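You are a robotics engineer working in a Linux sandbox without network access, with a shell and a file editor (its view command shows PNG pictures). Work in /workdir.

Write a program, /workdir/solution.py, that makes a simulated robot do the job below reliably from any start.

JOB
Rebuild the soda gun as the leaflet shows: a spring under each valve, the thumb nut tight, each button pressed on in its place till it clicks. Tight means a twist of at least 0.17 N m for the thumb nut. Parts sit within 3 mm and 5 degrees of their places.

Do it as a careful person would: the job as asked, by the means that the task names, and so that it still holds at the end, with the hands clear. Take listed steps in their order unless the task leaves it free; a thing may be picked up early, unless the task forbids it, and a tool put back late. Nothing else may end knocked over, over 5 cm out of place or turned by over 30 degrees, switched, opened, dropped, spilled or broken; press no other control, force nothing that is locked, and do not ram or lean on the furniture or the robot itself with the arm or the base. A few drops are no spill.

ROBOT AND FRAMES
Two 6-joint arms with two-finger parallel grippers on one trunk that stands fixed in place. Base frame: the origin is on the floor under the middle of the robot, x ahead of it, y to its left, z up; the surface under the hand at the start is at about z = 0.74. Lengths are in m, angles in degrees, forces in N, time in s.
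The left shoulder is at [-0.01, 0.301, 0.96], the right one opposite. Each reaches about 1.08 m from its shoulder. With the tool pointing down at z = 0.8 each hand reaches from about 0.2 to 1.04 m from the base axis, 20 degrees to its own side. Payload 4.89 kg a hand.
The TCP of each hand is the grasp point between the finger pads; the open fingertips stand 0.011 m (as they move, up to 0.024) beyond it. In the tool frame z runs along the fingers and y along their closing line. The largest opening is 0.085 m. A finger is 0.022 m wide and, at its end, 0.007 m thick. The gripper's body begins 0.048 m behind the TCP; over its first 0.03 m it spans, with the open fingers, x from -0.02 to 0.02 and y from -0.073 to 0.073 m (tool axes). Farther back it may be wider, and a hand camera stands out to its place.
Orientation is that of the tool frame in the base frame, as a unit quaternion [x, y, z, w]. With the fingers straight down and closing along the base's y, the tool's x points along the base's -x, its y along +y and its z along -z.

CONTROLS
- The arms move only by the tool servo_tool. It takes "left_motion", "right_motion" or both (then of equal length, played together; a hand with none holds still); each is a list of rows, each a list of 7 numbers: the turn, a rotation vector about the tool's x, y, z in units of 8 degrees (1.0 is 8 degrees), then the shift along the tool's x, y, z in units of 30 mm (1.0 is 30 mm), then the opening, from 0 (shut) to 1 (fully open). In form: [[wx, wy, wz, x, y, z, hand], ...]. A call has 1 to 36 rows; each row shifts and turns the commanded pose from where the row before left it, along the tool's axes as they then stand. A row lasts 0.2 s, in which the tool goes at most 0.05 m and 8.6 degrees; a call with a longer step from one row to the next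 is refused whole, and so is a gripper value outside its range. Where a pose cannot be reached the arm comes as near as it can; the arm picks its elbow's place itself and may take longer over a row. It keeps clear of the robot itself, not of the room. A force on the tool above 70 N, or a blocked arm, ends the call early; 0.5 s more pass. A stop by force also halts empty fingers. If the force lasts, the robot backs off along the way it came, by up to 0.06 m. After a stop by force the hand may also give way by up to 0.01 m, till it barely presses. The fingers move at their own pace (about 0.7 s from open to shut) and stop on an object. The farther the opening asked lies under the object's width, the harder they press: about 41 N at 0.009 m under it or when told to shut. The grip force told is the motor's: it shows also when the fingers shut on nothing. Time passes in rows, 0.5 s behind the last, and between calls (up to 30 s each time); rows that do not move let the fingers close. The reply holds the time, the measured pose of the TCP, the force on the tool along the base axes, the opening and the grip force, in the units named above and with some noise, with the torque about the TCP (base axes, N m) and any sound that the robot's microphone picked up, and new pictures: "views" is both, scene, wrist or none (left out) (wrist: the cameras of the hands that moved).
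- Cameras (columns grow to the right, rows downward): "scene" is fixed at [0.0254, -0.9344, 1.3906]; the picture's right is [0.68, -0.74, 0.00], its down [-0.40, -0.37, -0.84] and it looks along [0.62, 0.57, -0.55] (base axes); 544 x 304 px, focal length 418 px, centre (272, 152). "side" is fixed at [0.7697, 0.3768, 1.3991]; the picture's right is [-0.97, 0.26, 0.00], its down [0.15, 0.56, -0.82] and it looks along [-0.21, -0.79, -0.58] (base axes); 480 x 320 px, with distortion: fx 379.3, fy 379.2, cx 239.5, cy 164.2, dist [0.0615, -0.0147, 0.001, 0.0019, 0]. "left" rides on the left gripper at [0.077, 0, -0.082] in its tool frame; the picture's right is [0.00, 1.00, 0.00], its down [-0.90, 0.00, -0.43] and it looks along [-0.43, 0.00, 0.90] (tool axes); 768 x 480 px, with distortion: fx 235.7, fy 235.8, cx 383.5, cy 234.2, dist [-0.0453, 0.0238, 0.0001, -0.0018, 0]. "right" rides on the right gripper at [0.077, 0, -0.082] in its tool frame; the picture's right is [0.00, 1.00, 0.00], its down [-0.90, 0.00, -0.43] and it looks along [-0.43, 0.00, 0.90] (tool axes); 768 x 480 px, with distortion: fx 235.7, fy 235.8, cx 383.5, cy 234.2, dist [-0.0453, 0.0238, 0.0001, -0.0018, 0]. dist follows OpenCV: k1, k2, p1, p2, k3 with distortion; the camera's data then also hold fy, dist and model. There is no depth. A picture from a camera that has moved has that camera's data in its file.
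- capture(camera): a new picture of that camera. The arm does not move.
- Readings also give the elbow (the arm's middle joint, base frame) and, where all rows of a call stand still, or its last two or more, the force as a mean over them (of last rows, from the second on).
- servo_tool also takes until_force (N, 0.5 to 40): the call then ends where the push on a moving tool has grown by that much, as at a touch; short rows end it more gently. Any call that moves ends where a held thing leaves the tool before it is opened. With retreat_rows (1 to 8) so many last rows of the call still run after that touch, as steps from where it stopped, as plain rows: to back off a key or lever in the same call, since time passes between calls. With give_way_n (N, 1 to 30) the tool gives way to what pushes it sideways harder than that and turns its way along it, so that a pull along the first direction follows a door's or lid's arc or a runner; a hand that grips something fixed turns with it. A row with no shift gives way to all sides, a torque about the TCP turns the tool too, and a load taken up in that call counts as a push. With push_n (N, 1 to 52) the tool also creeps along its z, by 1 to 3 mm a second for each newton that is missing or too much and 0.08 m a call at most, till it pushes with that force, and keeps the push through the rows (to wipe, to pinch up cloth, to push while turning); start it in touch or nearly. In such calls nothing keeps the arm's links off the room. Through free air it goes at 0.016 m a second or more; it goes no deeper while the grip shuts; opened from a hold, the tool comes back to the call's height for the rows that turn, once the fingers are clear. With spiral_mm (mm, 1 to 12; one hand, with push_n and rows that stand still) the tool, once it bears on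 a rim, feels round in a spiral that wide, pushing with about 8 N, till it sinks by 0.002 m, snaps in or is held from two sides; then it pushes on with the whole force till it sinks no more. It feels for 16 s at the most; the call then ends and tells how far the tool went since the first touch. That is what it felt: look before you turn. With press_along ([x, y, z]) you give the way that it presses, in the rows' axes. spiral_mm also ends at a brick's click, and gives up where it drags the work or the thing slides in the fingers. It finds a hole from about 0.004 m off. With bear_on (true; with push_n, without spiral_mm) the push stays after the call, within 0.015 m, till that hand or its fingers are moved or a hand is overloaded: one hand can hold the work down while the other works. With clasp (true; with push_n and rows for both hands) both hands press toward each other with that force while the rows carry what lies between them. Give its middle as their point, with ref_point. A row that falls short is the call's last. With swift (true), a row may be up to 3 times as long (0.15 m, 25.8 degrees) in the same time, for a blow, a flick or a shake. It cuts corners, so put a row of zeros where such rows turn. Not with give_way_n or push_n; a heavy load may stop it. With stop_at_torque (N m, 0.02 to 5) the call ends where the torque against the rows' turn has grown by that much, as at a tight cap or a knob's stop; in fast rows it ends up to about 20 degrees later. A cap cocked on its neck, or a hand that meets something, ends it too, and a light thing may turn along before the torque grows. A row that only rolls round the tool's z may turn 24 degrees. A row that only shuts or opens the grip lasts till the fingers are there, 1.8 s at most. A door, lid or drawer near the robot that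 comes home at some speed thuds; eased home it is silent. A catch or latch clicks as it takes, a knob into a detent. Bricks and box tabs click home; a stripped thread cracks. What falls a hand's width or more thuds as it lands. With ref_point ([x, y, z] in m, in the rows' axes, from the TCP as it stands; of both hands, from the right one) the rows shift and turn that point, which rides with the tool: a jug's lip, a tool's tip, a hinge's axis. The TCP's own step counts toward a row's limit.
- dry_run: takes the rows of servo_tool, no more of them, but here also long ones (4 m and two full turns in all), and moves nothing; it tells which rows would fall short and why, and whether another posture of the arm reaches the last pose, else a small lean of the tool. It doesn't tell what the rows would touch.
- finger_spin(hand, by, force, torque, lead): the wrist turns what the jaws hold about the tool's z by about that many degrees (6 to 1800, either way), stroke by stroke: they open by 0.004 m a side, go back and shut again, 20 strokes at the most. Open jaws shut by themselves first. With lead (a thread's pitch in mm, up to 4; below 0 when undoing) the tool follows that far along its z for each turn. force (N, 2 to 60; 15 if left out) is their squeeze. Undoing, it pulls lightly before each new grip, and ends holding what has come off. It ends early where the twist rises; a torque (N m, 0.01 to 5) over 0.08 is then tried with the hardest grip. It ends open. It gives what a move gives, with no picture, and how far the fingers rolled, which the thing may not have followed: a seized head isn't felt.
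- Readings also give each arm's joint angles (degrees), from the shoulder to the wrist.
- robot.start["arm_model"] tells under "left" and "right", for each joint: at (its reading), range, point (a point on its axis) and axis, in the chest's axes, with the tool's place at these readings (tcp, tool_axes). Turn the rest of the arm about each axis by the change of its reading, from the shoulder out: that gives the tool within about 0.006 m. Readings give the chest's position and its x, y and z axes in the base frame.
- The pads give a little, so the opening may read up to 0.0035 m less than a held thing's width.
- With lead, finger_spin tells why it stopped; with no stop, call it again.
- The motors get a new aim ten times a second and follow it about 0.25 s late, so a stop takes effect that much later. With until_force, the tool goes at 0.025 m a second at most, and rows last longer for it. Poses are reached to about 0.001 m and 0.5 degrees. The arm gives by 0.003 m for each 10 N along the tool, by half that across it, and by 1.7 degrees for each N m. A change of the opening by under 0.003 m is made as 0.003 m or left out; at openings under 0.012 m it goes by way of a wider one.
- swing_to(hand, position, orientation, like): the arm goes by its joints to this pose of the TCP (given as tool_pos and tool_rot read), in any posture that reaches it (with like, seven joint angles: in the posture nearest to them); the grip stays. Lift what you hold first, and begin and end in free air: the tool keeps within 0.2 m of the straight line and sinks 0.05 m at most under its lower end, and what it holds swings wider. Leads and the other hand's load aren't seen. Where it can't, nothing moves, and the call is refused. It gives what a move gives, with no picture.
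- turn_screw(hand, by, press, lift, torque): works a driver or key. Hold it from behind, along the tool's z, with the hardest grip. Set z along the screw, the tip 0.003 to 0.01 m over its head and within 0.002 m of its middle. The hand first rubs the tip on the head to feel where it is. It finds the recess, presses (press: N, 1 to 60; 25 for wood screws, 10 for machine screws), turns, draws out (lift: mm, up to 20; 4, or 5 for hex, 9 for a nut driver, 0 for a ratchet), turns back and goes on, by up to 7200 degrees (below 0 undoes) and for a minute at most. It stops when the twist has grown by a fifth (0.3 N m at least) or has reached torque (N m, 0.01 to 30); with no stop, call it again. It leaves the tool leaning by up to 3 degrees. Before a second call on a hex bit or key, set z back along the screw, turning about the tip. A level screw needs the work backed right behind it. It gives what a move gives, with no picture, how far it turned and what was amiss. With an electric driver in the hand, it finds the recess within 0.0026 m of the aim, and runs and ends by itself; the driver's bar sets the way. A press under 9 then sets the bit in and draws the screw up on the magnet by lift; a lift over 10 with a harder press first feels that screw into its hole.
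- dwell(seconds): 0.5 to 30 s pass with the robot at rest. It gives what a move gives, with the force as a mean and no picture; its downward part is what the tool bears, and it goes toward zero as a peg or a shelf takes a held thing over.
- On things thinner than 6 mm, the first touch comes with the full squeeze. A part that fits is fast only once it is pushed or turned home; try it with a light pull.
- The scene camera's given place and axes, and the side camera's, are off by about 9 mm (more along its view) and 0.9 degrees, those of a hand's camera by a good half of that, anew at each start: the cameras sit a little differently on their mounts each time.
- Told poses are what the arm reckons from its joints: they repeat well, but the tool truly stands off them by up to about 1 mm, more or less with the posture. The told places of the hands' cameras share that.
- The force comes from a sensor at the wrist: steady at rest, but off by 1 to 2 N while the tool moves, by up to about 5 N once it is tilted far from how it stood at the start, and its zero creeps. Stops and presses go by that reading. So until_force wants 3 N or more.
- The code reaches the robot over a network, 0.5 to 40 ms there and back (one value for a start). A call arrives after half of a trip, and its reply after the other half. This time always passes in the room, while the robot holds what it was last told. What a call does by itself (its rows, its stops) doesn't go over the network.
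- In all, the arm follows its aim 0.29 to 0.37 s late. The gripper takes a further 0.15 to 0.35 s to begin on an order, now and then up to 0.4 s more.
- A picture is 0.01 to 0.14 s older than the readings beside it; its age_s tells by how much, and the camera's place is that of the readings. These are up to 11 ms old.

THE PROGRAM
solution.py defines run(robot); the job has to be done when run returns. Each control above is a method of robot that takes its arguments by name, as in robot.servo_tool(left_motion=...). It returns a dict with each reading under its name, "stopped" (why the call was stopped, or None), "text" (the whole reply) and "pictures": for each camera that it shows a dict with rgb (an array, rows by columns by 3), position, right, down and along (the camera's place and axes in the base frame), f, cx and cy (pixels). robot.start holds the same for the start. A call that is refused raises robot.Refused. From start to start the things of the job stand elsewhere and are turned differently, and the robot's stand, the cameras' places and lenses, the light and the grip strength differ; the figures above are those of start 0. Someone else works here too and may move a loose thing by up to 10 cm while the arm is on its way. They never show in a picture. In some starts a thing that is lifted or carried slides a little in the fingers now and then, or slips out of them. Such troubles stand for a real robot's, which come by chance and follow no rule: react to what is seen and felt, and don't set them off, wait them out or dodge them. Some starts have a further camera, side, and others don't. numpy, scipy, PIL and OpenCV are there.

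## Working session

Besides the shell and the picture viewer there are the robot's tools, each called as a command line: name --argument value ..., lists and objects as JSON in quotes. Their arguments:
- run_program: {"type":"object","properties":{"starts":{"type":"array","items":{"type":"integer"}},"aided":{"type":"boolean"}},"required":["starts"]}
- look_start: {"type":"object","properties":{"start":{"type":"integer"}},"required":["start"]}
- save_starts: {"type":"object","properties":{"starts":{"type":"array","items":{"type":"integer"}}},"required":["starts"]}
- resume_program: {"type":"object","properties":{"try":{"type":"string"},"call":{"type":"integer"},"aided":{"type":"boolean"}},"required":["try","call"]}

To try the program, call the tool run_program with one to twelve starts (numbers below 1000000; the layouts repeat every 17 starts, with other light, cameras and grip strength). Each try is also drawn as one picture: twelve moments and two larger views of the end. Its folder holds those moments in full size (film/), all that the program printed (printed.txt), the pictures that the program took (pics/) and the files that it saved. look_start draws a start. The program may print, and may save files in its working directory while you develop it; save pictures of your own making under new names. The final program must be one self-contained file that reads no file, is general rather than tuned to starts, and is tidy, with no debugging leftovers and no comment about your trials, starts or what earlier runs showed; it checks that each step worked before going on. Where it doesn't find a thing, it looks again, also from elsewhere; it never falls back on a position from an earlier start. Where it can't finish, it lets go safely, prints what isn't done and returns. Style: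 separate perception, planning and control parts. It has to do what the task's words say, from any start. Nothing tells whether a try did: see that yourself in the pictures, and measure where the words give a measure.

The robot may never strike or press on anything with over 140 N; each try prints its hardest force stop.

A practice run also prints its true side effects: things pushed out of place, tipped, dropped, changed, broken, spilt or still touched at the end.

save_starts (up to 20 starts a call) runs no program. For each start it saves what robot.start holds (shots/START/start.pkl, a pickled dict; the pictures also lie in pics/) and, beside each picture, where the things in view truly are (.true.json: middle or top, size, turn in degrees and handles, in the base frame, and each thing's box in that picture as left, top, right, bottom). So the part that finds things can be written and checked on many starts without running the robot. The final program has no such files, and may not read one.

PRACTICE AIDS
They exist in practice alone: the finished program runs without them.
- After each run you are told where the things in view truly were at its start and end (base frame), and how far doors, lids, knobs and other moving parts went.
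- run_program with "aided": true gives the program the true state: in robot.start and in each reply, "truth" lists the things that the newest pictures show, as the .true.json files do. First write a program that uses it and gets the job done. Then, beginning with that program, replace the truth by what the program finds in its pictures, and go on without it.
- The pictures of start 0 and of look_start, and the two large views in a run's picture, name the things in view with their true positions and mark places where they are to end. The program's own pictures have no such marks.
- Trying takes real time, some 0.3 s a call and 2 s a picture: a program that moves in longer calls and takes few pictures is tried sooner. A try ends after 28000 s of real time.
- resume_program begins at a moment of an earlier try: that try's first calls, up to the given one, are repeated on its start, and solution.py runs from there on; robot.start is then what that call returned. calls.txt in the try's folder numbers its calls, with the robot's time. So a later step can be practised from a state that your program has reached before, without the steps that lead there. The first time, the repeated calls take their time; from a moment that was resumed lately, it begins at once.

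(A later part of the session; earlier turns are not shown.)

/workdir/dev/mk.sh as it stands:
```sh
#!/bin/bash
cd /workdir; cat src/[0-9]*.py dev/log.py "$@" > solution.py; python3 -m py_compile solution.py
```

```bash
cd /workdir; cat src/20_plan.py src/30_arm.py
```

```text
# ======================================================================
# Planning
# ======================================================================
def patch_points(origin, first, second, step):
    """Points on the parallelogram that two vectors span."""
    a, b = (np.linspace(0, 1, int(np.linalg.norm(side) / step) + 2) for side in (first, second))
    return (origin + a[:, None, None] * first + b[None, :, None] * second).reshape(-1, 3)


def box_points(low, high, step=0.004):
    """Points on the top and the sides of a box."""
    low = np.array(low, float)
    x, y, z = np.diag(np.array(high) - low)
    faces = [(low + z, x, y), (low, x, z), (low + y, x, z), (low, y, z), (low + x, y, z)]
    return np.vstack([patch_points(*face, step) for face in faces])


def within(point, box):
    """Whether a point lies over or under a box."""
    return bool(np.all(point[:2] > box[0][:2]) and np.all(point[:2] < box[1][:2]))


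@dataclass
class Scene:
    """What is known of the bench."""
    gun: Frame
    leaflets: list = field(default_factory=list)
    rack: Frame = None
    rest: Frame = None      # the block on which the plate lay, in the plate's frame
    plate: Frame = None     # while it is loose
    clutter: np.ndarray = field(default_factory=lambda: np.zeros((0, 3)))
    parts: list = field(default_factory=list)       # the loose ones
    fitted: list = field(default_factory=list)      # those that stand on the gun
    covered: bool = False   # whether the plate is on

    def forget(self, part):
        """Strike out whatever is known at a part's place."""
        self.parts = [other for other in self.parts if np.linalg.norm(other.centre - part.centre) > 0.0115]

    def note(self, part):
        self.forget(part)
        self.parts.append(part)

    def flat_things(self, margin):
        """(frame, box) of the loose plate and of its rest."""
        things = []
        if self.plate:
            things.append((self.plate, plate_box(min(self.plate.p[2] - TABLE_Z, 0.02), margin)))
        if self.rest:
            things.append((self.rest, plate_box(self.rest.p[2] - TABLE_Z, margin - 0.005)))
        return things

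    def tall_solids(self, margin=0.003):
        return (gun_solids(self.gun, margin) + [self.gun.world(box_corners(*GUN_FITTINGS))]
                + [leaflet_solid(*leaflet, margin) for leaflet in self.leaflets])

    def solids(self, margin=0.003):
        """The corners of the convex things that block the sight."""
        return self.tall_solids(margin) + [frame.world(box_corners(*box)) for frame, box in self.flat_things(margin)]

    def on_gun(self, point):
        return within(self.gun.local(point), GUN_BOXES[0])

    def level(self, point, radius=1.0):
        """The height of what a standing part of some radius, or a lying one, rests on at a place."""
        if self.on_gun(point):
            on_stud = 0.01 < radius < 1 and np.linalg.norm((self.gun.local(point) - STUD)[:2]) < 0.003
            return self.gun.p[2] + (STUD_HEIGHT - NUT_ENTRY if on_stud else self.covered * PLATE_SEAT)
        if self.rack and within(self.rack.local(point), RACK_BOX):
            gaps = np.linalg.norm((DIMPLES - self.rack.local(point))[:, :2], axis=1)
            return self.rack.p[2] + (radius < DIMPLE_RADIUS and gaps.min() < 0.005) * DIMPLES[0, 2]
        if within(self.gun.local(point), GUN_FOOT):
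            return self.gun.p[2] + GUN_FOOT[1][2]
        return TABLE_Z

    def misleading(self, point):
        """Whether corners, screws or clutter at a place could pass for a part."""
        spots = [self.gun.world(box_corners(*(np.array(GUN_FOOT) + [[0.006], [-0.006]]))), self.clutter]
        spots += [self.rack.world(box_corners(*RACK_BOX))] if self.rack else []
        return (np.linalg.norm((np.vstack(spots) - point)[:, :2], axis=1).min() < 0.014
                or not NEAREST_X < point[0] < self.far)

    def in_clutter(self, point):
        tall = self.clutter[self.clutter[:, 2] > TABLE_Z + 0.04]
        return bool(np.any(np.linalg.norm((tall - point)[:, :2], axis=1) < 0.004))

    @property
    def far(self):
        """The x beyond which the hand might meet the wall behind the leaflets."""
        return self.gun.p[0] + 0.29

    def obstacles(self, without=None):
        """Points on all things but one."""
        clouds = [self.gun.world(box_points(*box)) for box in GUN_BOXES + [GUN_FOOT]]
        if self.covered:
            clouds.append(self.gun.world(box_points(*plate_box(PLATE_THICKNESS)) + UP * PLATE_SEAT))
        clouds += [frame.world(box_points(*box)) for frame, box in self.flat_things(0.0)
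                   if without is None or without is not self.plate]
        if self.rack:
            clouds.append(self.rack.world(box_points(*RACK_BOX)))
        for leaflet in self.leaflets:
            corners = leaflet_solid(*leaflet, 0.001)
            clouds.append(patch_points(corners[2], corners[3] - corners[2], corners[4] - corners[2], 0.007))
            for foot, top, back in corners[2:].reshape(3, 2, 3).swapaxes(0, 1):
                clouds += [np.linspace(foot + share * (back - foot), top, 30) for share in np.linspace(0, 1, 20)]
        clouds.append(patch_points([self.far + 0.02, -0.9, TABLE_Z], np.array([0, 1.3, 0]), 0.35 * UP, 0.02))
        clutter = self.clutter
        for part in self.parts + self.fitted:
            if part.doubt < 0.8:
                clutter = clutter[(np.linalg.norm((clutter - part.centre)[:, :2], axis=1) > part.radius + 0.009)
                                  | (clutter[:, 2] > TABLE_Z + 0.04)]
                clouds += [part.circle(radius, height, 12) for radius, low, high in SHAPES[part.kind]
                           for height in (low, (low + high) / 2, high) if part is not without]
        return np.vstack(clouds + [clutter])


def arm_posture(pose):
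    """The middle lines of wrist and forearm, or None if the pose is out of the arm's reach."""
    wrist = pose.p - WRIST_LENGTH * pose.R[:, 2]
    span = wrist - SHOULDER
    distance = np.linalg.norm(span[:2])
    if distance < 0.26:
        return None
    turn = bearing(span) - np.degrees(np.arcsin(WRIST_SIDE / distance))
    side = heading(turn + 90)
    link = unit(np.cross(pose.R[:, 2], side))
    roll = np.degrees(np.arctan2(np.cross(pose.R[:, 0], link) @ pose.R[:, 2], -pose.R[:, 0] @ link))
    knuckle = wrist - WRIST_LINK * link
    end = knuckle - WRIST_SIDE * side
    stretch = np.linalg.norm(end - SHOULDER)
    if not 0.17 < stretch < UPPER_ARM + FOREARM - 0.006 or abs(roll) > 168 or abs(turn - pose.spin - roll) > 120:
        return None
    along = (UPPER_ARM ** 2 - FOREARM ** 2 + stretch ** 2) / (2 * stretch)
    line = (end - SHOULDER) / stretch
    elbow = SHOULDER + along * line + np.sqrt(UPPER_ARM ** 2 - along ** 2) * np.cross(line, side)
    return np.array([[wrist - 0.025 * pose.R[:, 2], wrist], [wrist, knuckle - 0.025 * link],
                     [knuckle, end - 0.02 * side], [end, elbow]])


def hand_boxes(opening):
    """Boxes that enclose the hand and its camera, in the tool's frame."""
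    inner, tip = opening / 2, fingertip(opening)
    knuckle, elbow = inner + 0.032, 0.066 + 0.165 * inner
    boxes = [((-0.011, inner, tip - 0.007), (0.011, inner + 0.0075, tip)),
             ((-0.011, inner, tip - 0.044), (0.011, inner + 0.0135, tip - 0.007)),
             ((-0.014, inner - 0.002, tip - 0.060), (0.014, knuckle, tip - 0.042)),
             ((-0.019, 0.0, -0.060), (0.019, 0.4 * knuckle + 0.6 * elbow, tip - 0.058)),
             ((-0.020, 0.0, -0.100), (0.020, elbow, -0.058))]
    boxes += [((a[0], -b[1], a[2]), (b[0], -a[1], b[2])) for a, b in boxes]
    boxes += [((-0.038, -0.038, -0.21), (0.038, 0.038, -0.095)),
              ((-0.057, -0.019, -0.13), (-0.028, 0.019, -0.081)),
              ((0.030, -0.017, -0.126), (0.104, 0.017, -0.082))]
    return np.array(boxes)


def load_box(held):
    """A box about a small part or the plate, given in the tool's frame."""
    if isinstance(held, Part):
        points = np.vstack([held.circle(held.radius, height) for height in (0.0, held.length)])
    else:
        points = held.world(box_corners(*plate_box(PLATE_THICKNESS)))
    return points.min(axis=0), points.max(axis=0)


def box_distance(points, boxes):
    """The least distance from some points to some boxes; negative inside."""
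    if not len(points):
        return np.inf
    gaps = np.maximum(boxes[:, 0] - points[:, None], points[:, None] - boxes[:, 1])
    return float(np.min(np.linalg.norm(gaps.clip(0), axis=-1) + gaps.max(axis=-1).clip(max=0)))


def segment_distance(points, start, end):
    if not len(points):
        return np.inf
    share = ((points - start) @ (end - start) / np.sum((end - start) ** 2)).clip(0, 1)
    return float(np.linalg.norm(points - start - share[:, None] * (end - start), axis=1).min())


def clearance(pose, boxes, obstacles):
    """How far hand and wrist stay from the obstacles, up to 0.02; minus infinity out of reach."""
    links = arm_posture(pose)
    if links is None:
        return -np.inf
    points = pose.local(obstacles)
    low, high = boxes[:, 0].min(axis=0) - 0.02, boxes[:, 1].max(axis=0) + 0.02
    gap = box_distance(points[np.all((points > low) & (points < high), axis=1)], boxes)
    high_ones = obstacles[obstacles[:, 2] > links[..., 2].min() - 0.07]
    return min(0.02, gap, *(segment_distance(high_ones, *link) - 0.045 for link in links))


def within_reach(pose):
    """The pose, drawn toward the shoulder as far as is needed to reach it."""
    inward = unit((SHOULDER - pose.p) * [1, 1, 0])
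    poses = (pose.moved(inward * shift) for shift in np.arange(0, 0.3, 0.004))
    return next((pose for pose in poses if arm_posture(pose) is not None), pose)


def between(start, end, step, turn_step):
    """Evenly spaced poses after `start` up to `end`."""
    count = max(np.linalg.norm(end.p - start.p) / step,
                np.hypot(end.pitch - start.pitch, end.spin - start.spin) / turn_step)
    count = int(np.ceil(count - 1e-6))
    return [start.toward(end, (k + 1) / count) for k in range(count)]


def plan_route(start, goal, boxes, obstacles, hub):
    """Waypoints from one free pose to another, as low and direct as the obstacles allow."""
    def lifted(pose, z, like=None):
        like = like or pose
        return within_reach(Pose([*pose.p[:2], max(z, pose.p[2])], like.spin, like.pitch))

    def routes():
        if np.linalg.norm(goal.p - start.p) < 0.1:
            yield [goal]
        for z in (TABLE_Z + 0.095, TABLE_Z + 0.125, TABLE_Z + 0.155, TABLE_Z + 0.19):
            up, over = lifted(start, z), lifted(goal, z)
            yield [up, over, goal]
            yield [up, lifted(start, z, goal), over, goal]
            yield [up, lifted(goal, z, start), over, goal]
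        for z in (TABLE_Z + 0.12, TABLE_Z + 0.16, TABLE_Z + 0.2):
            out, back = (lifted(pose.moved(-pose.R[:, 2] * 0.05), z) for pose in (start, goal))
            middle = Pose([*hub[:2], z])
            yield [out, lifted(middle, z, start), lifted(middle, z, goal), back, goal]

    wanted = min(0.012, *(clearance(pose, boxes, obstacles) - 0.001 for pose in (start, goal)))
    best = (-np.inf, None)
    for route in routes():
        least = np.inf
        for pose in (pose for a, b in zip([start] + route, route) for pose in between(a, b, 0.015, 8)):
            least = min(least, clearance(pose, boxes, obstacles))
            if least <= best[0]:
                break
        if least >= wanted and least > -np.inf:
            return route
        best = max(best, (least, route), key=lambda entry: entry[0])
    return best[1] if best[0] > min(0.002, wanted - 0.002) else None


def camera_pose(place, spin, pitch):
    """The pose of the tool that puts the camera at a place."""
    return Pose(place - Pose(np.zeros(3), spin, pitch).world(CAMERA_PLACE), spin, pitch)


def plan_look(target, size, opening, obstacles, spin, slant=0):
    """A free pose from which the camera sees a thing of some size from near by, or None.

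    As far as may be it looks toward the bearing `spin`, and `slant` off the vertical.
    """
    def cost(option):
        distance, lean, turn, pitch = option
        aside = 0.00012 * abs(turn) + (0.002 * abs(wrap(turn)) if slant else 0.0)
        return distance + 0.0022 * abs(lean - slant) + 0.0005 * abs(pitch) + aside

    boxes = hand_boxes(opening)
    others = obstacles[np.linalg.norm(obstacles - target, axis=1) > size]
    options = product((0.135, 0.16, 0.19, 0.23, 0.28), (0, 8, 18, 28, 40, 50), range(-360, 361, 30), (0, 20, -20, -40))
    for distance, lean, turn, pitch in sorted(options, key=cost):
        spread = np.degrees(np.arctan(size / distance))
        if not FREE_SIGHT[0] + spread < lean + pitch < FREE_SIGHT[1] - spread:
            continue
        camera = target + distance * (UP * np.cos(np.radians(lean)) - heading(spin + turn) * np.sin(np.radians(lean)))
        pose = camera_pose(camera, spin + turn, pitch)
        if (pose.p[2] > TABLE_Z + 0.06 and arm_posture(pose) is not None
                and segment_distance(others, target, camera) > 0.011 and clearance(pose, boxes, obstacles) > 0.012):
            return pose
    return None


@dataclass
class Grasp:
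    """A way to hold a part: `turn` is the change of pitch with which to set it down again."""
    pose: Pose
    width: float
    turn: float = 0.0
    slack: float = 0.012

    opening = property(lambda self: self.width + self.slack)
    hover = property(lambda self: self.pose.moved(UP * 0.012 - self.pose.R[:, 2] * 0.028))


GRIP_HEIGHT = {"spring": 0.007, "spool": 0.017, "nut": 0.005, "button": 0.007}
PAD_GAP = 0.0015    # between a fingertip and the surface under it


def pad_pose(point, inset, width, spin, pitch):
    """The pose in which the fingertips' edges pass a point at `inset` from their lower corners."""
    tool = Pose(np.zeros(3), spin, pitch)
    upward = tool.R[:, 0] * np.sign(tool.R[2, 0] + 1e-9)
    return Pose(point + upward * (PAD_HALF_WIDTH - inset) - tool.R[:, 2] * fingertip(width), spin, pitch)


def plain_grasp(part, spin, pitch, turn=0.0):
    """A grasp across a standing part, or on a lying one from above."""
    inset = PAD_HALF_WIDTH * (1 - 0.6 * min(1.0, abs(pitch) / 45))
    rise = inset * np.sin(np.radians(abs(pitch))) + PAD_GAP
    if part.lying:
        lengthwise = abs(heading(spin) @ part.axis) < 0.5
        point = (part.centre if lengthwise else part.along(np.mean(part.body[1:]))) + UP * (rise - part.radius)
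        width = part.length if lengthwise else 2 * part.radius
    else:
        height = GRIP_HEIGHT[part.kind] if part.upright else 0.0
        point = part.centre + UP * (max(height, rise + 0.001) - part.length / 2)
        width = 2 * SHAPES[part.kind][-1][0]
    return Grasp(pad_pose(point, inset, width, spin, pitch), width, turn)


def raising_grasp(part, spin, pitch):
    """A slanting grasp on the top end of a lying part; a quarter turn of the hand then stands it up."""
    slant = np.radians(abs(pitch))
    inset = (part.radius - PAD_GAP) / np.sin(slant)
    height = 0.0205 if part.kind == "spool" else (2 * PAD_HALF_WIDTH - inset) * np.cos(slant) - 0.001
    width = 2 * SHAPES[part.kind][-1][0]
    return Grasp(pad_pose(part.along(height), inset, width, spin, pitch), width, -90.0 * np.sign(pitch))


def grasp_choices(part):
    """Lists of grasps, the most useful kind first: ready to fit, ready to turn, only to move."""
    spins = np.arange(-170, 200, 10.0)
    leaning = (10, -10, 20, -20, 30, -30, 40, -40)
    if part.upright:
        yield [plain_grasp(part, spin, 0) for spin in spins]
        yield [plain_grasp(part, spin, pitch) for spin in spins for pitch in leaning]
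    elif part.lying:
        yaw = bearing(part.axis)
        ends = [part, replace(part, axis=-part.axis)] if part.kind == "spring" else [part]
        yield [raising_grasp(end, bearing(end.axis * pitch) + lap, pitch)
               for end in ends for pitch in (50, -40) for lap in (0, 360)]
        for across in (0, 90):
            yield [plain_grasp(part, yaw + across + turn, pitch)
                   for turn in range(-360, 361, 180) for pitch in (0, *leaning)]
    else:
        yield [plain_grasp(part, spin, pitch, -90.0 * np.sign(pitch)) for spin in spins for pitch in (50, -40)]
        yield [plain_grasp(part, spin, pitch) for spin in spins for pitch in (0, *leaning)]


def grasp_clearance(grasp, obstacles):
    boxes = hand_boxes(grasp.opening)
    least = np.inf
    for share in (0.0, 1.0, 0.5):
        least = min(least, clearance(grasp.pose.toward(grasp.hover, share), boxes, obstacles))
        if least < 0:
            break
    return least


def best_grasp(grasps, obstacles, spin):
    """(clearance, grasp): a clear one that leans little and is near a spin."""
    def cost(grasp):
        return 1e-4 * abs(grasp.pose.pitch) + 8e-6 * abs(grasp.pose.spin - spin)

    best = (-np.inf, -np.inf, None)
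    for grasp in sorted(grasps, key=cost):
        if best[0] >= 0.009 - cost(grasp):
            break
        gap = grasp_clearance(grasp, obstacles)
        worth = min(gap, 0.009, 3 * gap - 0.007) - cost(grasp)
        best = max(best, (worth, gap, grasp), key=lambda entry: entry[0])
    return best[1:]


def plan_grasp(part, obstacles, spin):
    """The most useful grasp that is clear of other things, if need be with the fingers barely open; or None."""
    for slack in (0.012, 0.006):
        tight = []
        for grasps in grasp_choices(part):
            gap, grasp = best_grasp([replace(grasp, slack=slack) for grasp in grasps], obstacles, spin)
            if gap > 0.0035:
                return grasp
            tight.append((gap, grasp))
        gap, grasp = max(tight, key=lambda entry: entry[0])
        if gap > 0.0005:
            return grasp
    return None


def plan_set_down(held, grasp, scene):
    """Where to set a held part (given in the tool's frame) down in the open: (grasp there, part there), or None."""
    obstacles = scene.obstacles()
    grid = level_grid([scene.gun.p[0] - 0.14, scene.gun.p[1] - 0.12, TABLE_Z + 0.01], 0.3, 0.02).reshape(-1, 3)
    distance = np.linalg.norm((grid - SHOULDER)[:, :2], axis=1)
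    grid = grid[(distance > 0.42) & (distance < 0.72) & (grid[:, 0] > 0.42) & (grid[:, 0] < scene.gun.p[0])]
    room = cKDTree(obstacles).query(grid)[0].clip(0, 0.09) - 0.04 * np.linalg.norm(grid - scene.gun.p, axis=1)
    pitch = grasp.pose.pitch + grasp.turn
    for spot in grid[np.argsort(-room)[:12]]:
        options = []
        for spin in np.arange(-170, 200, 15.0):
            tool = Pose(np.zeros(3), spin, pitch)
            part = replace(held, centre=spot, axis=tool.R @ held.axis)
            tool = tool.moved(part.resting(TABLE_Z, part.axis).centre - tool.world(held.centre))
            lowest = tool.world(box_corners(*hand_boxes(grasp.width)[0]))[:, 2].min()
            options.append(Grasp(tool.moved(UP * max(0.0, TABLE_Z + 0.0005 - lowest)), grasp.width))
        gap, best = best_grasp(options, obstacles, grasp.pose.spin)
        if gap > 0.008:
            part = replace(held, centre=spot, axis=best.pose.R @ held.axis)
            return best, part.resting(TABLE_Z, part.axis)
    return None


def plan_plate_grasp(plate, obstacles, gun):
    """A clear grasp across the plate, as near its middle as may be, or None."""
    depth = min(0.0075, plate.p[2] - TABLE_Z - 0.001)
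    middle = np.mean(PLATE_ENDS)
    best = (-np.inf, None)
    for shift in np.arange(-0.045, 0.046, 0.005):
        point = plate.world([middle + shift, 0.0, -depth])
        for turn in range(-360, 361, 180):
            grasp = Grasp(pad_pose(point, PAD_HALF_WIDTH, PLATE_WIDTH, plate.yaw + turn, 0), PLATE_WIDTH)
            gap = min(grasp_clearance(grasp, obstacles), 0.005)
            worth = gap - 0.07 * abs(shift) - 5e-6 * abs(grasp.pose.spin - gun.yaw) - 0.001 * (turn % 360 != 0)
            if gap > 0.0005:
                best = max(best, (worth, grasp), key=lambda entry: entry[0])
    return best[1]


def reachable_spin(point, yaw, step, near):
    """Of the spins yaw + k * step at which the upright tool reaches a point, the one nearest another."""
    spins = [spin for spin in yaw + np.arange(-360, 361, step) if arm_posture(Pose(point, spin)) is not None]
    return min(spins, key=lambda spin: abs(spin - near), default=yaw)


def survey_poses(gun, style):
    """Poses from which to see the bench about the gun; each style looks from elsewhere."""
    if style == 0:
        spin, columns, rows = 0, (0.06, -0.12, -0.30), (0.22, 0.0, -0.25)
    else:
        spin, columns = (-90 if style == 1 else 90), (0.075, -0.11, -0.33)
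        rows = np.array([0.26, 0.09, -0.08, -0.25, -0.42]) + heading(spin)[1] * 0.05
    poses = [within_reach(Pose([gun.p[0] + x, gun.p[1] + y, TABLE_Z + 0.175], spin))
             for k, x in enumerate(columns) for y in rows[::(-1) ** k]]
    return [pose for pose in poses if arm_posture(pose) is not None]


# ======================================================================
# Control
# ======================================================================
class Unfinished(Exception):
    """The job cannot go on."""


class Setback(Exception):
    """A move went wrong; the step can be tried again."""


class Arm:
    """The right arm: keeps track of the commanded pose and turns poses into servo rows."""

    def __init__(self, robot):
        self.robot, self.reading = robot, robot.start
        self.calibration = Calibration()
        self.opening = MAX_OPENING
        self.held_width = None
        self.clicks = 0
        self.adopt_measured_pose()

    position = property(lambda self: np.array(self.reading["right_tool_pos"]))
    width = property(lambda self: self.reading["right_width"])
    stopped = property(lambda self: self.reading["stopped"])

    def adopt_measured_pose(self):
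        """Take the measured pose for the commanded one, after the robot has moved the latter by itself."""
        self.commanded = Frame(Rotation.from_quat(self.reading["right_tool_rot"]).as_matrix(), self.position)
        joints, (_, closing, along) = self.reading["right_joint angles"], self.commanded.R.T
        spin = joints[0] - joints[-1] + wrap(bearing(closing) - 90 - joints[0] + joints[-1])
        self.pose = Pose(self.position, spin, np.degrees(np.arctan2(-along @ heading(spin), -along[2])))
        self.exact = False

    def swing(self, pose):
        """Go to a pose by the joints; this makes the commanded pose exactly known."""
        self.reading = self.robot.swing_to(hand="right", position=pose.p.tolist(),
                                           orientation=Rotation.from_matrix(pose.R).as_quat().tolist(),
                                           like=self.reading["right_joint angles"])
        self.pose = self.commanded = pose
        self.exact = True
        if self.stopped:
            self.adopt_measured_pose()
        self.check_hold()

    def play(self, poses, **options):
        """Go through poses, one to a row; False if the move was stopped."""
        if self.commanded is not self.pose:
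            poses = [self.pose] + poses
        for first in range(0, len(poses), 36):
            path = [self.commanded] + poses[first:first + 36]
            rows = [[*(Rotation.from_matrix(a.R.T @ b.R).as_rotvec(degrees=True) / 8).tolist(),
                     *(a.local(b.p) / 0.03).tolist(), self.opening / MAX_OPENING] for a, b in zip(path, path[1:])]
            self.reading = self.robot.servo_tool(right_motion=rows, **options)
            self.pose = self.commanded = path[-1]
            self.clicks += any(sound in str(self.reading.get("heard")) for sound in ("snap", "click"))
            if self.stopped:
                self.adopt_measured_pose()
                break
        self.check_hold()
        return not self.stopped

    def check_hold(self):
        if self.held_width and self.width < self.held_width - 0.004:
            self.held_width = None
            raise Setback("the held thing has left the fingers")

    def follow(self, waypoints):
        """Go through free air along straight lines, and come to rest."""
        poses = []
        for start, end in zip([self.pose] + waypoints, waypoints):
            leg = between(start, end, 0.04 if np.linalg.norm((end.p - start.p)[:2]) > 0.06 else 0.025, 8)
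            poses += leg + leg[-1:]
        goal = waypoints[-1]
        if not self.play(poses + [goal]):
            raise Setback("the arm was stopped on its way")
        miss = np.linalg.norm(self.position - goal.p)
        if miss > 0.012:
            self.adopt_measured_pose()
            raise Setback("the arm fell short")
        if miss > 0.0015 or not self.exact:
            self.swing(goal)

    def shift(self, vector):
        """A short straight move away from the work."""
        self.play(between(self.pose, self.pose.moved(vector), 0.012, 8))

    def rise_to(self, z):
        if self.pose.p[2] < z:
            self.shift(UP * (z - self.pose.p[2]))

    def probe(self, goal, slow=0.008, force=4.0, step=0.002):
        """Go toward a pose, slowly over the last stretch, till something is touched; returns what is left."""
        distance = np.linalg.norm(goal.p - self.pose.p)
        near = self.pose.toward(goal, max(0.0, 1 - slow / distance))
        self.play(between(self.pose, near, 0.005, 8) + between(near, goal, step, 8), until_force=force)
        return float(np.linalg.norm(goal.p - self.position))

    def feel_for_hole(self, millimetres):
        self.play([self.pose] * 2, push_n=4, spiral_mm=millimetres)
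        self.adopt_measured_pose()

    def grip(self, opening):
        self.opening, self.held_width = opening, None
        self.play([self.pose])
        return self.width

    def screw(self, by, torque):
        """Turn a held nut stroke by stroke; True if the twist stopped it. The fingers end open."""
        self.held_width = None
        self.reading = self.robot.finger_spin(hand="right", by=by, force=15, torque=torque, lead=np.sign(by) * 1.0)
        self.opening = self.width
        self.adopt_measured_pose()
        return bool(self.stopped)

    def look(self):
        picture = self.robot.capture(camera="right")["pictures"]["right"]
        return View(picture, self.width, self.calibration)
```

```bash
cd /workdir; cat src/40_job.py
```

```text
class Handler:
    """Finds the things on the bench and brings them into the hand."""

    def __init__(self, robot):
        self.robot, self.arm = robot, Arm(robot)
        self.scene = None
        self.surveys = 0
        self.troubles = []      # places at which a look or a grasp came to nothing
        self.first_seen = []    # the parts as they were laid out
        self.held = None        # the thing taken last, in the tool's frame, till it is let go
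        self.grasp = None

    # ---- moving ----
    def travel(self, goal):
        """Go to a free pose, round the things on the bench."""
        boxes = hand_boxes(max(self.arm.width, self.arm.opening))
        if self.held:
            boxes = np.concatenate([boxes, [load_box(self.held)]])
        hub = self.scene.gun.p - [0.17, 0.0, 0.0]
        route = plan_route(self.arm.pose, goal, boxes, self.scene.obstacles(), hub)
        if route is None:
            raise Setback("no free way")
        self.arm.follow(route)

    def look_at(self, point, spin, size=0.02, slant=0):
        pose = plan_look(point, size, max(self.arm.width, self.arm.opening), self.scene.obstacles(), spin, slant)
        if pose is None:
            raise Setback("no place to look from")
        self.travel(pose)
        return self.arm.look()

    def look_round(self, point, spin, size=0.02):
        """Slanting pictures of a place from four sides."""
        return [self.look_at(point, turn, size, slant=40) for turn in sorted(wrap(spin + np.arange(0, 360, 90)))]

    # ---- finding ----
    def explore(self):
        """Find the gun, calibrate the camera on it and map the bench."""
        self.robot.swing_to(hand="left", position=[0.40, 0.42, 1.15], orientation=[0, 1, 0, 0],
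                            like=self.robot.start["left_joint angles"])
        gun, overviews = None, []
        for place in ([0.72, -0.28], [0.80, 0.05], [0.80, -0.55], [0.60, -0.1], [0.60, -0.45]):
            if gun and len(overviews) >= 3:
                break
            pose = Pose([*place, TABLE_Z + 0.34], 0, -12)
            if not overviews:
                self.arm.swing(pose)
            self.arm.follow([pose])
            overviews.append(self.look_and_centre())
            gun = gun or find_gun(overviews[-1], pose.p + [0.03, 0.0, 0.0], 0.25)
        if gun is None:
            raise Unfinished("the gun was not found")
        gun = self.calibrate_camera(gun)
        overviews = [View(view.picture, view.opening, self.arm.calibration) for view in overviews]
        self.scene = Scene(gun, find_leaflets(overviews, gun))
        self.survey(with_plate=True)
        self.first_seen = list(self.scene.parts)

    def look_and_centre(self):
        """A picture, after which the camera's told place is tied to the arm's."""
        view = self.arm.look()
        self.arm.calibration.offset = self.arm.calibration.offset + view.tool.p - self.arm.position
        return View(view.picture, view.opening, self.arm.calibration)

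    def calibrate_camera(self, gun):
        """Look at the bores from all round to learn how the camera sits; returns the gun's exact frame."""
        calibration, views, offsets = self.arm.calibration, [], []
        self.arm.follow([within_reach(Pose([*gun.p[:2], TABLE_Z + 0.30]))])
        stations = [(0, 0.07, 0.0, 0.12), (90, 0.0, 0.0, 0.09), (90, 0.06, 0.05, 0.05),
                    (0, 0.0, 0.0, 0.07), (-90, 0.06, -0.05, 0.05), (-90, 0.0, 0.0, 0.09)]
        for lift in (0.0, 0.02):
            for spin, ahead, side, height in stations:
                place = gun.p + heading(spin) * ahead + heading(spin + 90) * side + UP * (height + lift)
                self.arm.follow([within_reach(Pose(place, spin))])
                views.append(self.look_and_centre())
                offsets.append(calibration.offset)
            calibration.offset = np.mean(offsets, axis=0)
            views = [View(view.picture, view.opening, calibration) for view in views]
            mount, exact_gun, error = calibrate(views, gun)
            if error < 0.6:
                calibration.mount = mount
                calibration.white = white_balance(views[:1], exact_gun)
                return exact_gun
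        raise Unfinished("the camera could not be calibrated on the gun")

    def survey(self, with_plate=False):
        """Look over the whole bench, each time from other places, and note where the loose things are."""
        scene, views = self.scene, []
        self.arm.opening = MAX_OPENING
        self.arm.follow([within_reach(Pose([*self.arm.pose.p[:2], TABLE_Z + 0.175], self.arm.pose.spin))])
        for pose in survey_poses(scene.gun, self.surveys % 3):
            self.travel(pose)
            views.append(self.arm.look())
        self.surveys += 1
        if with_plate:
            scene.plate = find_plate(views, scene.tall_solids())
            scene.rest = scene.rest or scene.plate
        scene.rack = scene.rack or find_rack(views, scene.gun, scene.solids())
        grid = level_grid([scene.gun.p[0] - 0.06, scene.gun.p[1] - 0.07, TABLE_Z + 0.007], 0.46, 0.002)
        scene.clutter = find_clutter(views, scene, grid)
        self.update_parts(views, grid)

    def update_parts(self, views, grid):
        """Replace what is known of the small parts where some pictures show the bench."""
        found, seen = spot_parts(views, self.scene, grid)
        shown = grid[ndi.binary_erosion(seen, iterations=6)]
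        self.scene.parts = [part for part in self.scene.parts
                            if not np.any(np.linalg.norm((shown - part.centre)[:, :2], axis=1) < 0.002)]
        for part in found:
            self.scene.note(part)

    def trouble_at(self, part):
        return sum(np.linalg.norm(place - part.centre) < 0.012 for place in self.troubles)

    def inspect(self, part):
        """A close look at a part and its neighbours; returns it as it now is, or None.

        One picture from above will do for a part that plainly stands where it stood at first.
        """
        scene = self.scene
        self.arm.opening = 2 * part.radius + 0.012
        views = [self.look_at(part.centre, scene.gun.yaw + 90 * self.trouble_at(part))]
        fresh = identify(views, part.centre, scene)
        if fresh and fresh.score > 0.4 and not (
                fresh.upright and fresh.doubt < 0 and not self.trouble_at(part)
                and any(np.linalg.norm(fresh.centre - other.centre) < 0.004 for other in self.first_seen)):
            views += self.look_round(fresh.centre, bearing(fresh.axis))
            fresh = identify(views, fresh.centre, scene)
        found = fresh and fresh.doubt < 1 and fresh.name == part.name
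        self.update_parts(views[:1], level_grid([*part.centre[:2], TABLE_Z + 0.007], 0.055 if found else 0.13, 0.002))
        scene.forget(part)
        if fresh and fresh.doubt < 1:
            scene.note(fresh)
        return fresh if found else None

    def find(self, name):
        """A part of some name that has just been seen from close by."""
        def rank(part):
            doubt = max(part.doubt, 0.3) + 0.6 * self.scene.misleading(part.centre)
            return -1.0 if self.scene.on_gun(part.centre) else doubt + 0.5 * self.trouble_at(part)

        for surveys, patience in enumerate((0.85, 1.1, 1.7, 2.5)):
            if surveys:
                self.survey()
            while known := [part for part in self.scene.parts
                            if part.name == name and rank(part) < patience and self.trouble_at(part) < 5]:
                part = min(known, key=lambda part: (rank(part), np.linalg.norm(part.centre - SHOULDER)))
                try:
                    if fresh := self.inspect(part):
                        return fresh
                except Setback:
                    self.arm.shift(UP * 0.02)
                self.troubles.append(part.centre)
        raise Unfinished(f"no {name} was found that can be taken")

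    # ---- grasping ----
    def take(self, held, grasp, squeeze=0.0):
        """Close on a thing and lift it; False if it isn't there or something is in the way."""
        arm = self.arm
        arm.opening = grasp.opening
        self.travel(grasp.hover)
        if arm.probe(grasp.pose, slow=0.0) < 0.0025 and -0.003 < arm.grip(squeeze) - grasp.width < 0.0018:
            self.held, self.grasp, arm.held_width = held, grasp, grasp.width
            return True
        arm.grip(grasp.opening)
        arm.play(between(arm.pose, grasp.hover, 0.012, 8))
        return False

    def lift(self):
        clear = self.grasp.pose.moved(UP * 0.007)
        self.arm.play(between(self.arm.pose, clear, 0.007, 8) + between(clear, self.grasp.hover, 0.012, 8))

    def let_go(self, slack):
        self.held = None
        self.arm.grip(self.grasp.width + slack)

    def pick(self, part):
        """Lift a part that has just been seen; None if there is no room for the hand, False if it is missed."""
        grasp = plan_grasp(part, self.scene.obstacles(without=part), self.scene.gun.yaw)
        if grasp is None:
            return None
        self.scene.forget(part)
        try:
            self.take(replace(part, centre=grasp.pose.local(part.centre), axis=part.axis @ grasp.pose.R), grasp)
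        finally:
            if not self.held:
                self.scene.note(part)
        if self.held:
            self.lift()
        return bool(self.held)

    def fetch(self, name):
        """Bring a part into the upright hand.

        A part that lies, or that the upright hand cannot get at, is first stood up in the open.
        """
        for _ in range(12):
            part = self.find(name)
            picked = self.pick(part)
            if picked and part.upright and self.grasp.pose.pitch == 0:
                return
            if picked:
                self.put_away()
            elif picked is False or not self.make_room(part):
                self.troubles.append(part.centre)
        raise Unfinished(f"the {name} could not be picked up")

    def make_room(self, part):
        """Set aside a neighbour that is in the way of a part; False if there is none."""
        scene = self.scene
        others = [other for other in scene.parts if other is not part and other.doubt < 0.5
                  and np.linalg.norm(other.centre - part.centre) < 0.17]
        if not plan_grasp(part, replace(scene, parts=[]).obstacles(), scene.gun.yaw):
            return False
        for other in sorted(others, key=lambda other: np.linalg.norm(other.centre - part.centre)):
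            if plan_grasp(other, scene.obstacles(without=other), scene.gun.yaw):
                other = self.inspect(other)
                if other and self.pick(other):
                    self.put_away()
                    return True
                break
        return False

    def fetch_plate(self):
        """Bring the plate into the hand; False if that has to be tried again."""
        scene = self.scene
        if scene.plate is None:
            self.survey(with_plate=True)
            return False
        self.arm.opening = PLATE_WIDTH + 0.012
        view = self.look_at(scene.plate.world([np.mean(PLATE_ENDS), 0.0, 0.0]), wrap(scene.plate.yaw), 0.052)
        plate = scene.plate = find_plate([view], [], (scene.plate.p[2] - PLATE_THICKNESS, TABLE_Z))
        grasp = plate and plan_plate_grasp(plate, scene.obstacles(without=plate), scene.gun)
        if not grasp or not self.take(Frame(grasp.pose.R.T @ plate.R, grasp.pose.local(plate.p)), grasp, 0.04):
            return False
        scene.plate = None
        self.lift()
        return True

    def put_away(self):
        """Set the held part on an open piece of the table, or the plate back where it lay."""
        held, there = self.held, self.grasp
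        if isinstance(held, Part):
            there, part = plan_set_down(held, there, self.scene) or (None, None)
        if there is None:
            raise Unfinished("there is no room to set a part down")
        self.travel(there.pose.moved(UP * 0.03))
        self.arm.probe(there.pose.moved(-UP * 0.002))
        self.let_go(there.slack)
        self.arm.shift(there.hover.p - there.pose.p)
        if isinstance(held, Part):
            self.scene.note(part)
        else:
            self.scene.plate = Frame(there.pose.R @ held.R, there.pose.world(held.p))


class Assembler:
    """The steps of the leaflet."""

    def __init__(self, robot):
        self.hands = Handler(robot)
        self.arm = self.hands.arm
        self.todo = list(STEPS)

    scene = property(lambda self: self.hands.scene)
    gun = property(lambda self: self.hands.scene.gun)

    def work(self):
        self.hands.explore()
        failures = Counter()
        while self.todo:
            step = name, bore = self.todo[0]
            try:
                self.recover()
                if step in self.todo and self.fit(name, bore):
                    self.todo.remove(step)
                    if name in ("spring", "spool") and name not in dict(self.todo):
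                        self.check_bores(name)
            except Setback:
                self.arm.shift(UP * 0.02)
            failures[step] += step in self.todo
            if failures[step] > 8:
                raise Unfinished(f"the {name} would not go in place")

    # ---- checking and recovering ----
    def look_at_gun(self):
        self.arm.opening = PLATE_WIDTH
        return self.hands.look_at(self.gun.world([0.01, 0.0, 0.0]), self.gun.yaw, 0.045)

    def check_bores(self, name):
        """See which bores hold a spring, or a spool, and put the list of steps right."""
        view = self.look_at_gun()
        empty = [(name, k) for k, bore in enumerate(BORES) if not bore_holds(view, self.gun, bore, name)]
        self.todo = empty + [step for step in self.todo if step[0] != name]
        if name == "spool":
            self.scene.fitted = [self.seated(name, bore) for k, bore in enumerate(BORES) if (name, k) not in empty]
        return view

    def seated(self, name, place):
        """A part as it stands when it is fitted at a place of the gun."""
        part = Part(name, self.gun.world(place), score=1.0)
        return part.resting(self.gun.p[2] + (STEM_TOP - part.length if name == "spool" else PLATE_SEAT), UP)

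    def recover(self):
        """Deal with what a failed try has left: a thing still in the hand, or one that fell."""
        hands, held = self.hands, self.hands.held
        if held is None:
            return
        if self.arm.held_width:
            self.arm.rise_to(self.gun.p[2] + 0.075)
            return hands.put_away()
        hands.held = None
        self.arm.shift(UP * 0.02)
        if np.linalg.norm((self.arm.pose.p - self.gun.p)[:2]) < 0.2:
            self.search_gun(held.name if isinstance(held, Part) else "plate")

    def search_gun(self, name):
        """See whether a thing that fell has come to rest on the gun, in a place of its kind or loose."""
        scene, top = self.scene, self.gun.p[2]
        in_turn = name == self.todo[0][0]
        view = self.check_bores(name) if in_turn and name in ("spring", "spool") else self.look_at_gun()
        if name == "plate":
            scene.plate = find_plate([view], [], (top + STEM_TOP, top))
            return
        views = [view] + self.hands.look_round(self.gun.world([0.01, 0.0, 0.0]), self.gun.yaw + 45, 0.03)
        loose = spot_on_gun(views, scene, name)
        if loose and in_turn and name in BUTTONS and loose.upright and np.linalg.norm(
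                (self.gun.local(loose.centre) - BORES[self.todo[0][1]])[:2]) < 0.003:
            if self.press_button(name, self.todo[0][1]):
                self.todo.pop(0)
                return
        if loose:
            scene.note(loose)

    # ---- fitting ----
    def fit(self, name, bore):
        """One step; False if it has to be tried again."""
        if name == "plate":
            return self.hands.fetch_plate() and self.fit_plate()
        self.hands.fetch(name)
        if name == "nut":
            return self.fit_nut()
        return self.fit_button(name, bore) if name in BUTTONS else self.fit_valve_part(name, bore)

    def rise(self):
        self.arm.rise_to(self.gun.p[2] + 0.075)

    def contact_pose(self, place):
        """The pose in which the held thing's foot, or the plate's underside, is at a place of the gun."""
        held, point = self.hands.held, self.gun.world(place)
        if isinstance(held, Part):
            foot, spin, step = held.along(0.0), self.gun.yaw, 180
        else:
            foot, step = held.world(-UP * PLATE_THICKNESS), 360
            spin = self.gun.yaw - bearing(Pose(np.zeros(3)).R @ held.R[:, 0])
        spin = reachable_spin(point + UP * 0.06, spin, step, self.arm.pose.spin)
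        return Pose(point - Pose(np.zeros(3), spin).world(foot), spin)

    def hover(self, place):
        self.hands.travel(self.contact_pose([*place[:2], GUN_FITTINGS[1][2] + 0.012]))

    def enter(self, place, depth, least, spiral=4):
        """Lower the held thing by up to `depth` past its first contact at a place; True if it went the `least` way.

        If it stays on the rim, the hand feels round for the way in.
        """
        self.hover(place)
        contact = self.contact_pose(place)
        self.arm.probe(contact.moved(-UP * depth), slow=depth + 0.005)
        if contact.p[2] - self.arm.position[2] < least:
            self.arm.feel_for_hole(spiral)
        return contact.p[2] - self.arm.position[2] >= least

    def touch(self, place):
        """Set the shut fingertips on what stands at a place of the gun; returns its height over the top face."""
        self.arm.opening = 0.0
        point = self.gun.world(place)
        spin = reachable_spin(point + UP * 0.06, self.gun.yaw, 90, self.arm.pose.spin)
        self.hands.travel(Pose(point + UP * (fingertip(0.0) + 0.045), spin))
        self.arm.grip(0.0)
        self.arm.probe(Pose(point + UP * (fingertip(0.0) + 0.014), spin), slow=0.016)
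        return self.arm.position[2] - fingertip(0.0) - self.gun.p[2]

    def press(self, force):
        self.arm.probe(self.arm.pose.moved(-UP * 0.012), slow=0.012, force=force, step=0.001)

    def fit_valve_part(self, name, bore):
        depth, least = (0.0065, 0.004) if name == "spring" else (0.0155, 0.006)
        if not self.enter(BORES[bore], depth, least, spiral=5):
            return False
        self.hands.let_go(0.008)
        self.rise()
        if name == "spool":
            self.scene.fitted.append(self.seated(name, BORES[bore]))
        return True

    def fit_plate(self):
        hands, place = self.hands, UP * STEM_TOP
        self.hover(place)
        view = self.arm.look()
        if seen := refit_plate(view, Frame(view.tool.R @ hands.held.R, view.tool.world(hands.held.p)), 0.003):
            hands.held = Frame(view.tool.R.T @ seen.R, view.tool.local(seen.p))
        if not self.enter(place, 0.018, 0.006):
            return False
        hands.let_go(0.012)
        self.rise()
        self.scene.covered = True
        return True

    def fit_nut(self):
        if not self.enter(STUD + UP * STUD_HEIGHT, 2 * NUT_ENTRY, 0.003, spiral=5):
            return False
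        self.hands.held = None
        tight = any(self.arm.screw(1800, torque) for torque in (0.28, 0.28, 0.28, 0.23, 0.2))
        self.rise()
        nut = self.seated("nut", STUD)
        height = self.touch(STUD)
        self.rise()
        if not tight or abs(height - PLATE_SEAT - nut.length) > 0.002:
            raise Unfinished("the thumb nut is not tight on the plate")
        self.scene.fitted.append(nut)
        return True

    def fit_button(self, name, bore):
        clicks = self.arm.clicks
        if not self.enter(BORES[bore] + UP * STEM_TOP, 0.012, 0.005):
            return False
        self.press(16)
        self.hands.let_go(0.006)
        self.rise()
        if self.arm.clicks > clicks:
            self.scene.fitted.append(self.seated(name, BORES[bore]))
        elif not self.press_button(name, bore):
            self.search_gun(name)
            return False
        return True

    def press_button(self, name, bore):
        """Press a button that sits on its stem with the fingertips; True if it clicks or is found to be home."""
        clicks, button = self.arm.clicks, self.seated(name, BORES[bore])
        self.touch(BORES[bore])
        self.press(22)
        self.rise()
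        home = self.arm.clicks > clicks or abs(self.touch(BORES[bore]) - PLATE_SEAT - button.length) < 0.0015
        self.rise()
        if home:
            self.scene.fitted.append(button)
        return home

    def leave(self):
        """Set down what is still held and take the hand away from the work."""
        with suppress(Unfinished, Setback, self.hands.robot.Refused):
            if self.arm.held_width:
                self.recover()
        with suppress(Setback, self.hands.robot.Refused):
            self.hands.held = None
            self.arm.grip(min(self.arm.width + 0.008, MAX_OPENING))
            self.arm.rise_to(TABLE_Z + 0.17)
            if self.scene:
                self.hands.travel(Pose([self.gun.p[0] - 0.2, self.gun.p[1], TABLE_Z + 0.26]))


def run(robot):
    assembler = Assembler(robot)
    try:
        assembler.work()
    except (Unfinished, Setback, robot.Refused) as reason:
        left = ", ".join(f"{name} button" if name in BUTTONS else name if bore is None else f"{name} {bore + 1}"
                         for name, bore in assembler.todo)
        print(f"Stopped: {reason}. Not done: {left}.")
    assembler.leave()
```

```bash
cd /workdir; dev/mk.sh; cat dev/lib.py; cat dev/u13.py; cat dev/x1.py
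```

```text
import glob,os,sys,pickle,json
exec(''.join(open(f).read() for f in sorted(glob.glob('/workdir/src/[0-9]*.py'))))
np.set_printoptions(precision=4,suppress=True,linewidth=200)
def startview(s,side='right'):
    d=pickle.load(open(f'/workdir/shots/{s}/start.pkl','rb'))
    return View(d['pictures'][side],0.085,Calibration())
def truth(s):
    th={}
    for f in glob.glob(f'/workdir/shots/{s%17}/pics/*.true.json'):
        for t in json.load(open(f))['things']: th[(t['name'],tuple(t['centre']))]=t
    return [th[k] for k in sorted(th)]
def disp(im,g=0.7): return (255*(np.clip(im,0,255)/255.)**g).astype(np.uint8)[...,::-1].copy()
def tile(ims,cols,f):
    h=max(i.shape[0] for i in ims); w=max(i.shape[1] for i in ims)
    ims=[cv2.copyMakeBorder(i if i.ndim==3 else cv2.cvtColor(i,cv2.COLOR_GRAY2BGR),0,h-i.shape[0]+2,0,w-i.shape[1]+2,0) for i in ims]
    while len(ims)%cols: ims.append(ims[0]*0)
    cv2.imwrite(f,np.vstack([np.hstack(ims[i:i+cols]) for i in range(0,len(ims),cols)]))
def load(f,cal=None):
    d=pickle.load(open(f,'rb')); p=dict(d['picture']); p['rgb']=cv2.imdecode(p['rgb'],1)
    v=View(p,d['width'],cal or (Calibration(*d['cal']) if 'cal' in d else Calibration(d['offset'],d['correction']))); v.d=d; v.tag=d['tag']; v.name=f
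    return v
def views(run,tag='',**k):
    out=[]
    for f in sorted(glob.glob(f'/workdir/runs/{run}/v[0-9]*.pkl')):
        if pickle.load(open(f,'rb'))['tag'].startswith(tag): out.append(load(f,**k))
    return out
def crop(v,p,half=50,scale=3,g=0.7):
    u=np.round(v.project(np.array(p,float))).astype(int); im=cv2.copyMakeBorder(disp(v.rgb,g),400,400,400,400,0)
    u=np.clip(u,-300,[1060,780])+400
    return cv2.resize(im[u[1]-half:u[1]+half,u[0]-half:u[0]+half][::-1,::-1],None,fx=scale,fy=scale,interpolation=cv2.INTER_CUBIC)
RUNS=sorted(r for r in os.listdir('/workdir/runs') if r.startswith(('013','014')))
def calviews(run,tag):
    off,c,gp,gy=pickle.load(open(f'/workdir/runs/{run}/cal2.pkl','rb'))
    cal=Calibration(off,c); gun=Frame.level(gp,gy)
    cal.white=white_balance(views(run,'cal',cal=cal)[:1],gun)
    return views(run,tag,cal=cal),gun
def runtruth(run):
    out=[]
    for f in sorted(glob.glob(f'/workdir/runs/{run}/v[0-9]*.pkl')):
        for t in pickle.load(open(f,'rb')).get('truth') or []:
            if not any(o['name']==t['name'] and np.linalg.norm(np.array(o['centre'])-t['centre'])<0.006 for o in out): out.append(t)
    return out
def runscene(run):
    lf,rk,pl=pickle.load(open(f'/workdir/runs/{run}/scene.pkl','rb'))
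    return [(Frame.level(p,y),w) for p,y,w in lf],Frame.level(*rk),Frame.level(*pl)
NAME={'valve spring':'spring','valve spool':'spool','thumb nut':'nut'}
def tname(t): return NAME.get(t['name'],t['name'].split()[0])
def sceneof(v):
    s=v if isinstance(v,dict) else v.d['scene']; fr=lambda f: f and Frame.level(*f)
    return Scene(fr(s['gun']),[(fr(f),w) for f,w in s['leaflets']],fr(s['rack']),fr(s['rest']),fr(s['plate']),s['clutter'].astype(float),[Part(*p) for p in s['parts']],[Part(*p) for p in s.get('fitted',[])],s.get('covered',False))
exec(open('/workdir/dev/lib.py').read())
import time
sel=[int(a) for a in sys.argv[1:]]
for r in RUNS:
    L=int(r[-4:])%17
    if sel and L not in sel: continue
    sc=sceneof(pickle.load(open(f'runs/{r}/scene2.pkl','rb'))); t=time.time(); out=[]
    real=[p for n,c in (('spring',6),('spool',6),('nut',1))+tuple((b,1) for b in BUTTONS) for p in [q for q in sc.parts if q.name==n][:c]]
    for p in real:
        ob=sc.obstacles(without=p); g=plan_grasp(p,ob,sc.gun.yaw); lk=plan_look(p.centre,0.02,2*p.radius+0.012,sc.obstacles(),sc.gun.yaw)
        lean=lk and np.degrees(np.arccos(unit(lk.world(CAMERA_PLACE)-p.centre)[2]))
        if g is None or g.pose.pitch or g.slack<0.01 or lk is None or lean>20 or grasp_clearance(g,ob)<0.0035: out.append('%s%s g=%s lean=%s'%(p.name,p.centre[:2].round(3),g and 's%.0f p%.0f sl%.0f gap%.1f'%(g.pose.spin,g.pose.pitch,g.slack*1e3,1e3*grasp_clearance(g,ob)),lean and round(lean)))
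    g=plan_plate_grasp(sc.plate,sc.obstacles(without=sc.plate),sc.gun)
    lk=plan_look(sc.plate.world([np.mean(PLATE_ENDS),0,0]),0.052,0.07,sc.obstacles(),wrap(sc.plate.yaw))
    print(L,'%.0fs'%(time.time()-t),'plate',g and (sc.plate.local(g.pose.p)[0]-np.mean(PLATE_ENDS)).round(3),lk and (round(lk.spin),lk.pitch),' | '.join(out),flush=True)
    sc.plate=None; lk=plan_look(sc.gun.world([0.01,0,0]),0.045,0.058,sc.obstacles(),sc.gun.yaw)
    if lk is None or np.linalg.norm(lk.world(CAMERA_PLACE)-sc.gun.world([0.01,0,0.135]))>0.03: print('  gunlook',lk and (lk.world(CAMERA_PLACE)-sc.gun.p,lk.spin,lk.pitch))

def _run(robot):
    A=Assembler(robot); H=A.hands; arm=A.arm; H.explore(); sc=H.scene; rng=np.random.default_rng(1)
    TN={'spring':'valve spring','spool':'valve spool','nut':'thumb nut'}
    def datalook(p,spin,slant,size=0.02):
        try: return H.look_at(p,spin,size,slant)
        except Setback as e: dlog('nolook',e)
    def near(name,p):
        ts=[t for t in robot.truth or [] if t['name']==TN.get(name,name+' push button') and not any(np.linalg.norm(np.array(t['centre'])-q.centre)<0.004 for q in sc.parts)]
        return min(ts,key=lambda t:np.linalg.norm(np.array(t['centre'])-p),default=None)
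    done=[]
    for name,pitch in [('spring',0),('white',50),('red',0),('spring',30),('blue',40),('yellow',50),('nut',50),('green',0),('orange',30),('spring',50),('spool',0),('white',0),('white',30)]:
      try:
        H.troubles=[p for p in done if name=='spring']*4
        held,grasp=H.fetch(name)
        there,part=plan_set_down(held,grasp,sc)
        H.travel(Pose(there.pose.p+UP*0.11,there.pose.spin,pitch),load_box(held))
        arm.grip(0.04); arm.play([arm.pose]*6)
        v=arm.look(); t=near(name,there.pose.p)
        if t is None:
            H.travel(Pose(there.pose.p+UP*0.25,-90,0)); v=arm.look(); t=near(name,there.pose.p)
        if t is None: print(name,'lost'); continue
        v=datalook(np.array(t['centre']),-90,0); t=near(name,np.array(t['centre'])) or t
        p=np.array(t['centre']); print(name,pitch,'rolled %.3f'%np.linalg.norm((p-there.pose.p)[:2]),'tilt',t['tilt'],'yaw',t['yaw'],'z',p[2])
        f=identify([v],p,sc); dlog('ID',_show(f))
        y=bearing(f.axis) if f and f.lying else -90
        for turn in (0,180,90): datalook(p,y+turn,40)
        sc.parts.append(f if f and f.name==name else Part(name,p,score=0.9)); done.append(p)
      except Exception as e: print(name,'EXC',repr(e)[:100])
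    arm.opening=PLATE_WIDTH+0.012
    v=H.look_at(sc.plate.world([np.mean(PLATE_ENDS),0,0]),wrap(sc.plate.yaw),0.052)
    sc.plate=find_plate([v],gun_solids(sc.gun)); grasp=plan_plate_grasp(sc.plate,sc.obstacles(without=sc.plate),sc.gun)
    H.take(grasp,0.04); H.lift(grasp); arm.shift(UP*0.07); arm.grip(0.08); arm.play([arm.pose]*6); arm.look()
    print([t for t in robot.truth if t['name']=='button plate'])
    t=[t for t in robot.truth if t['name']=='button plate'][0]
    datalook(np.array(t['centre']),0,0,0.052)
```

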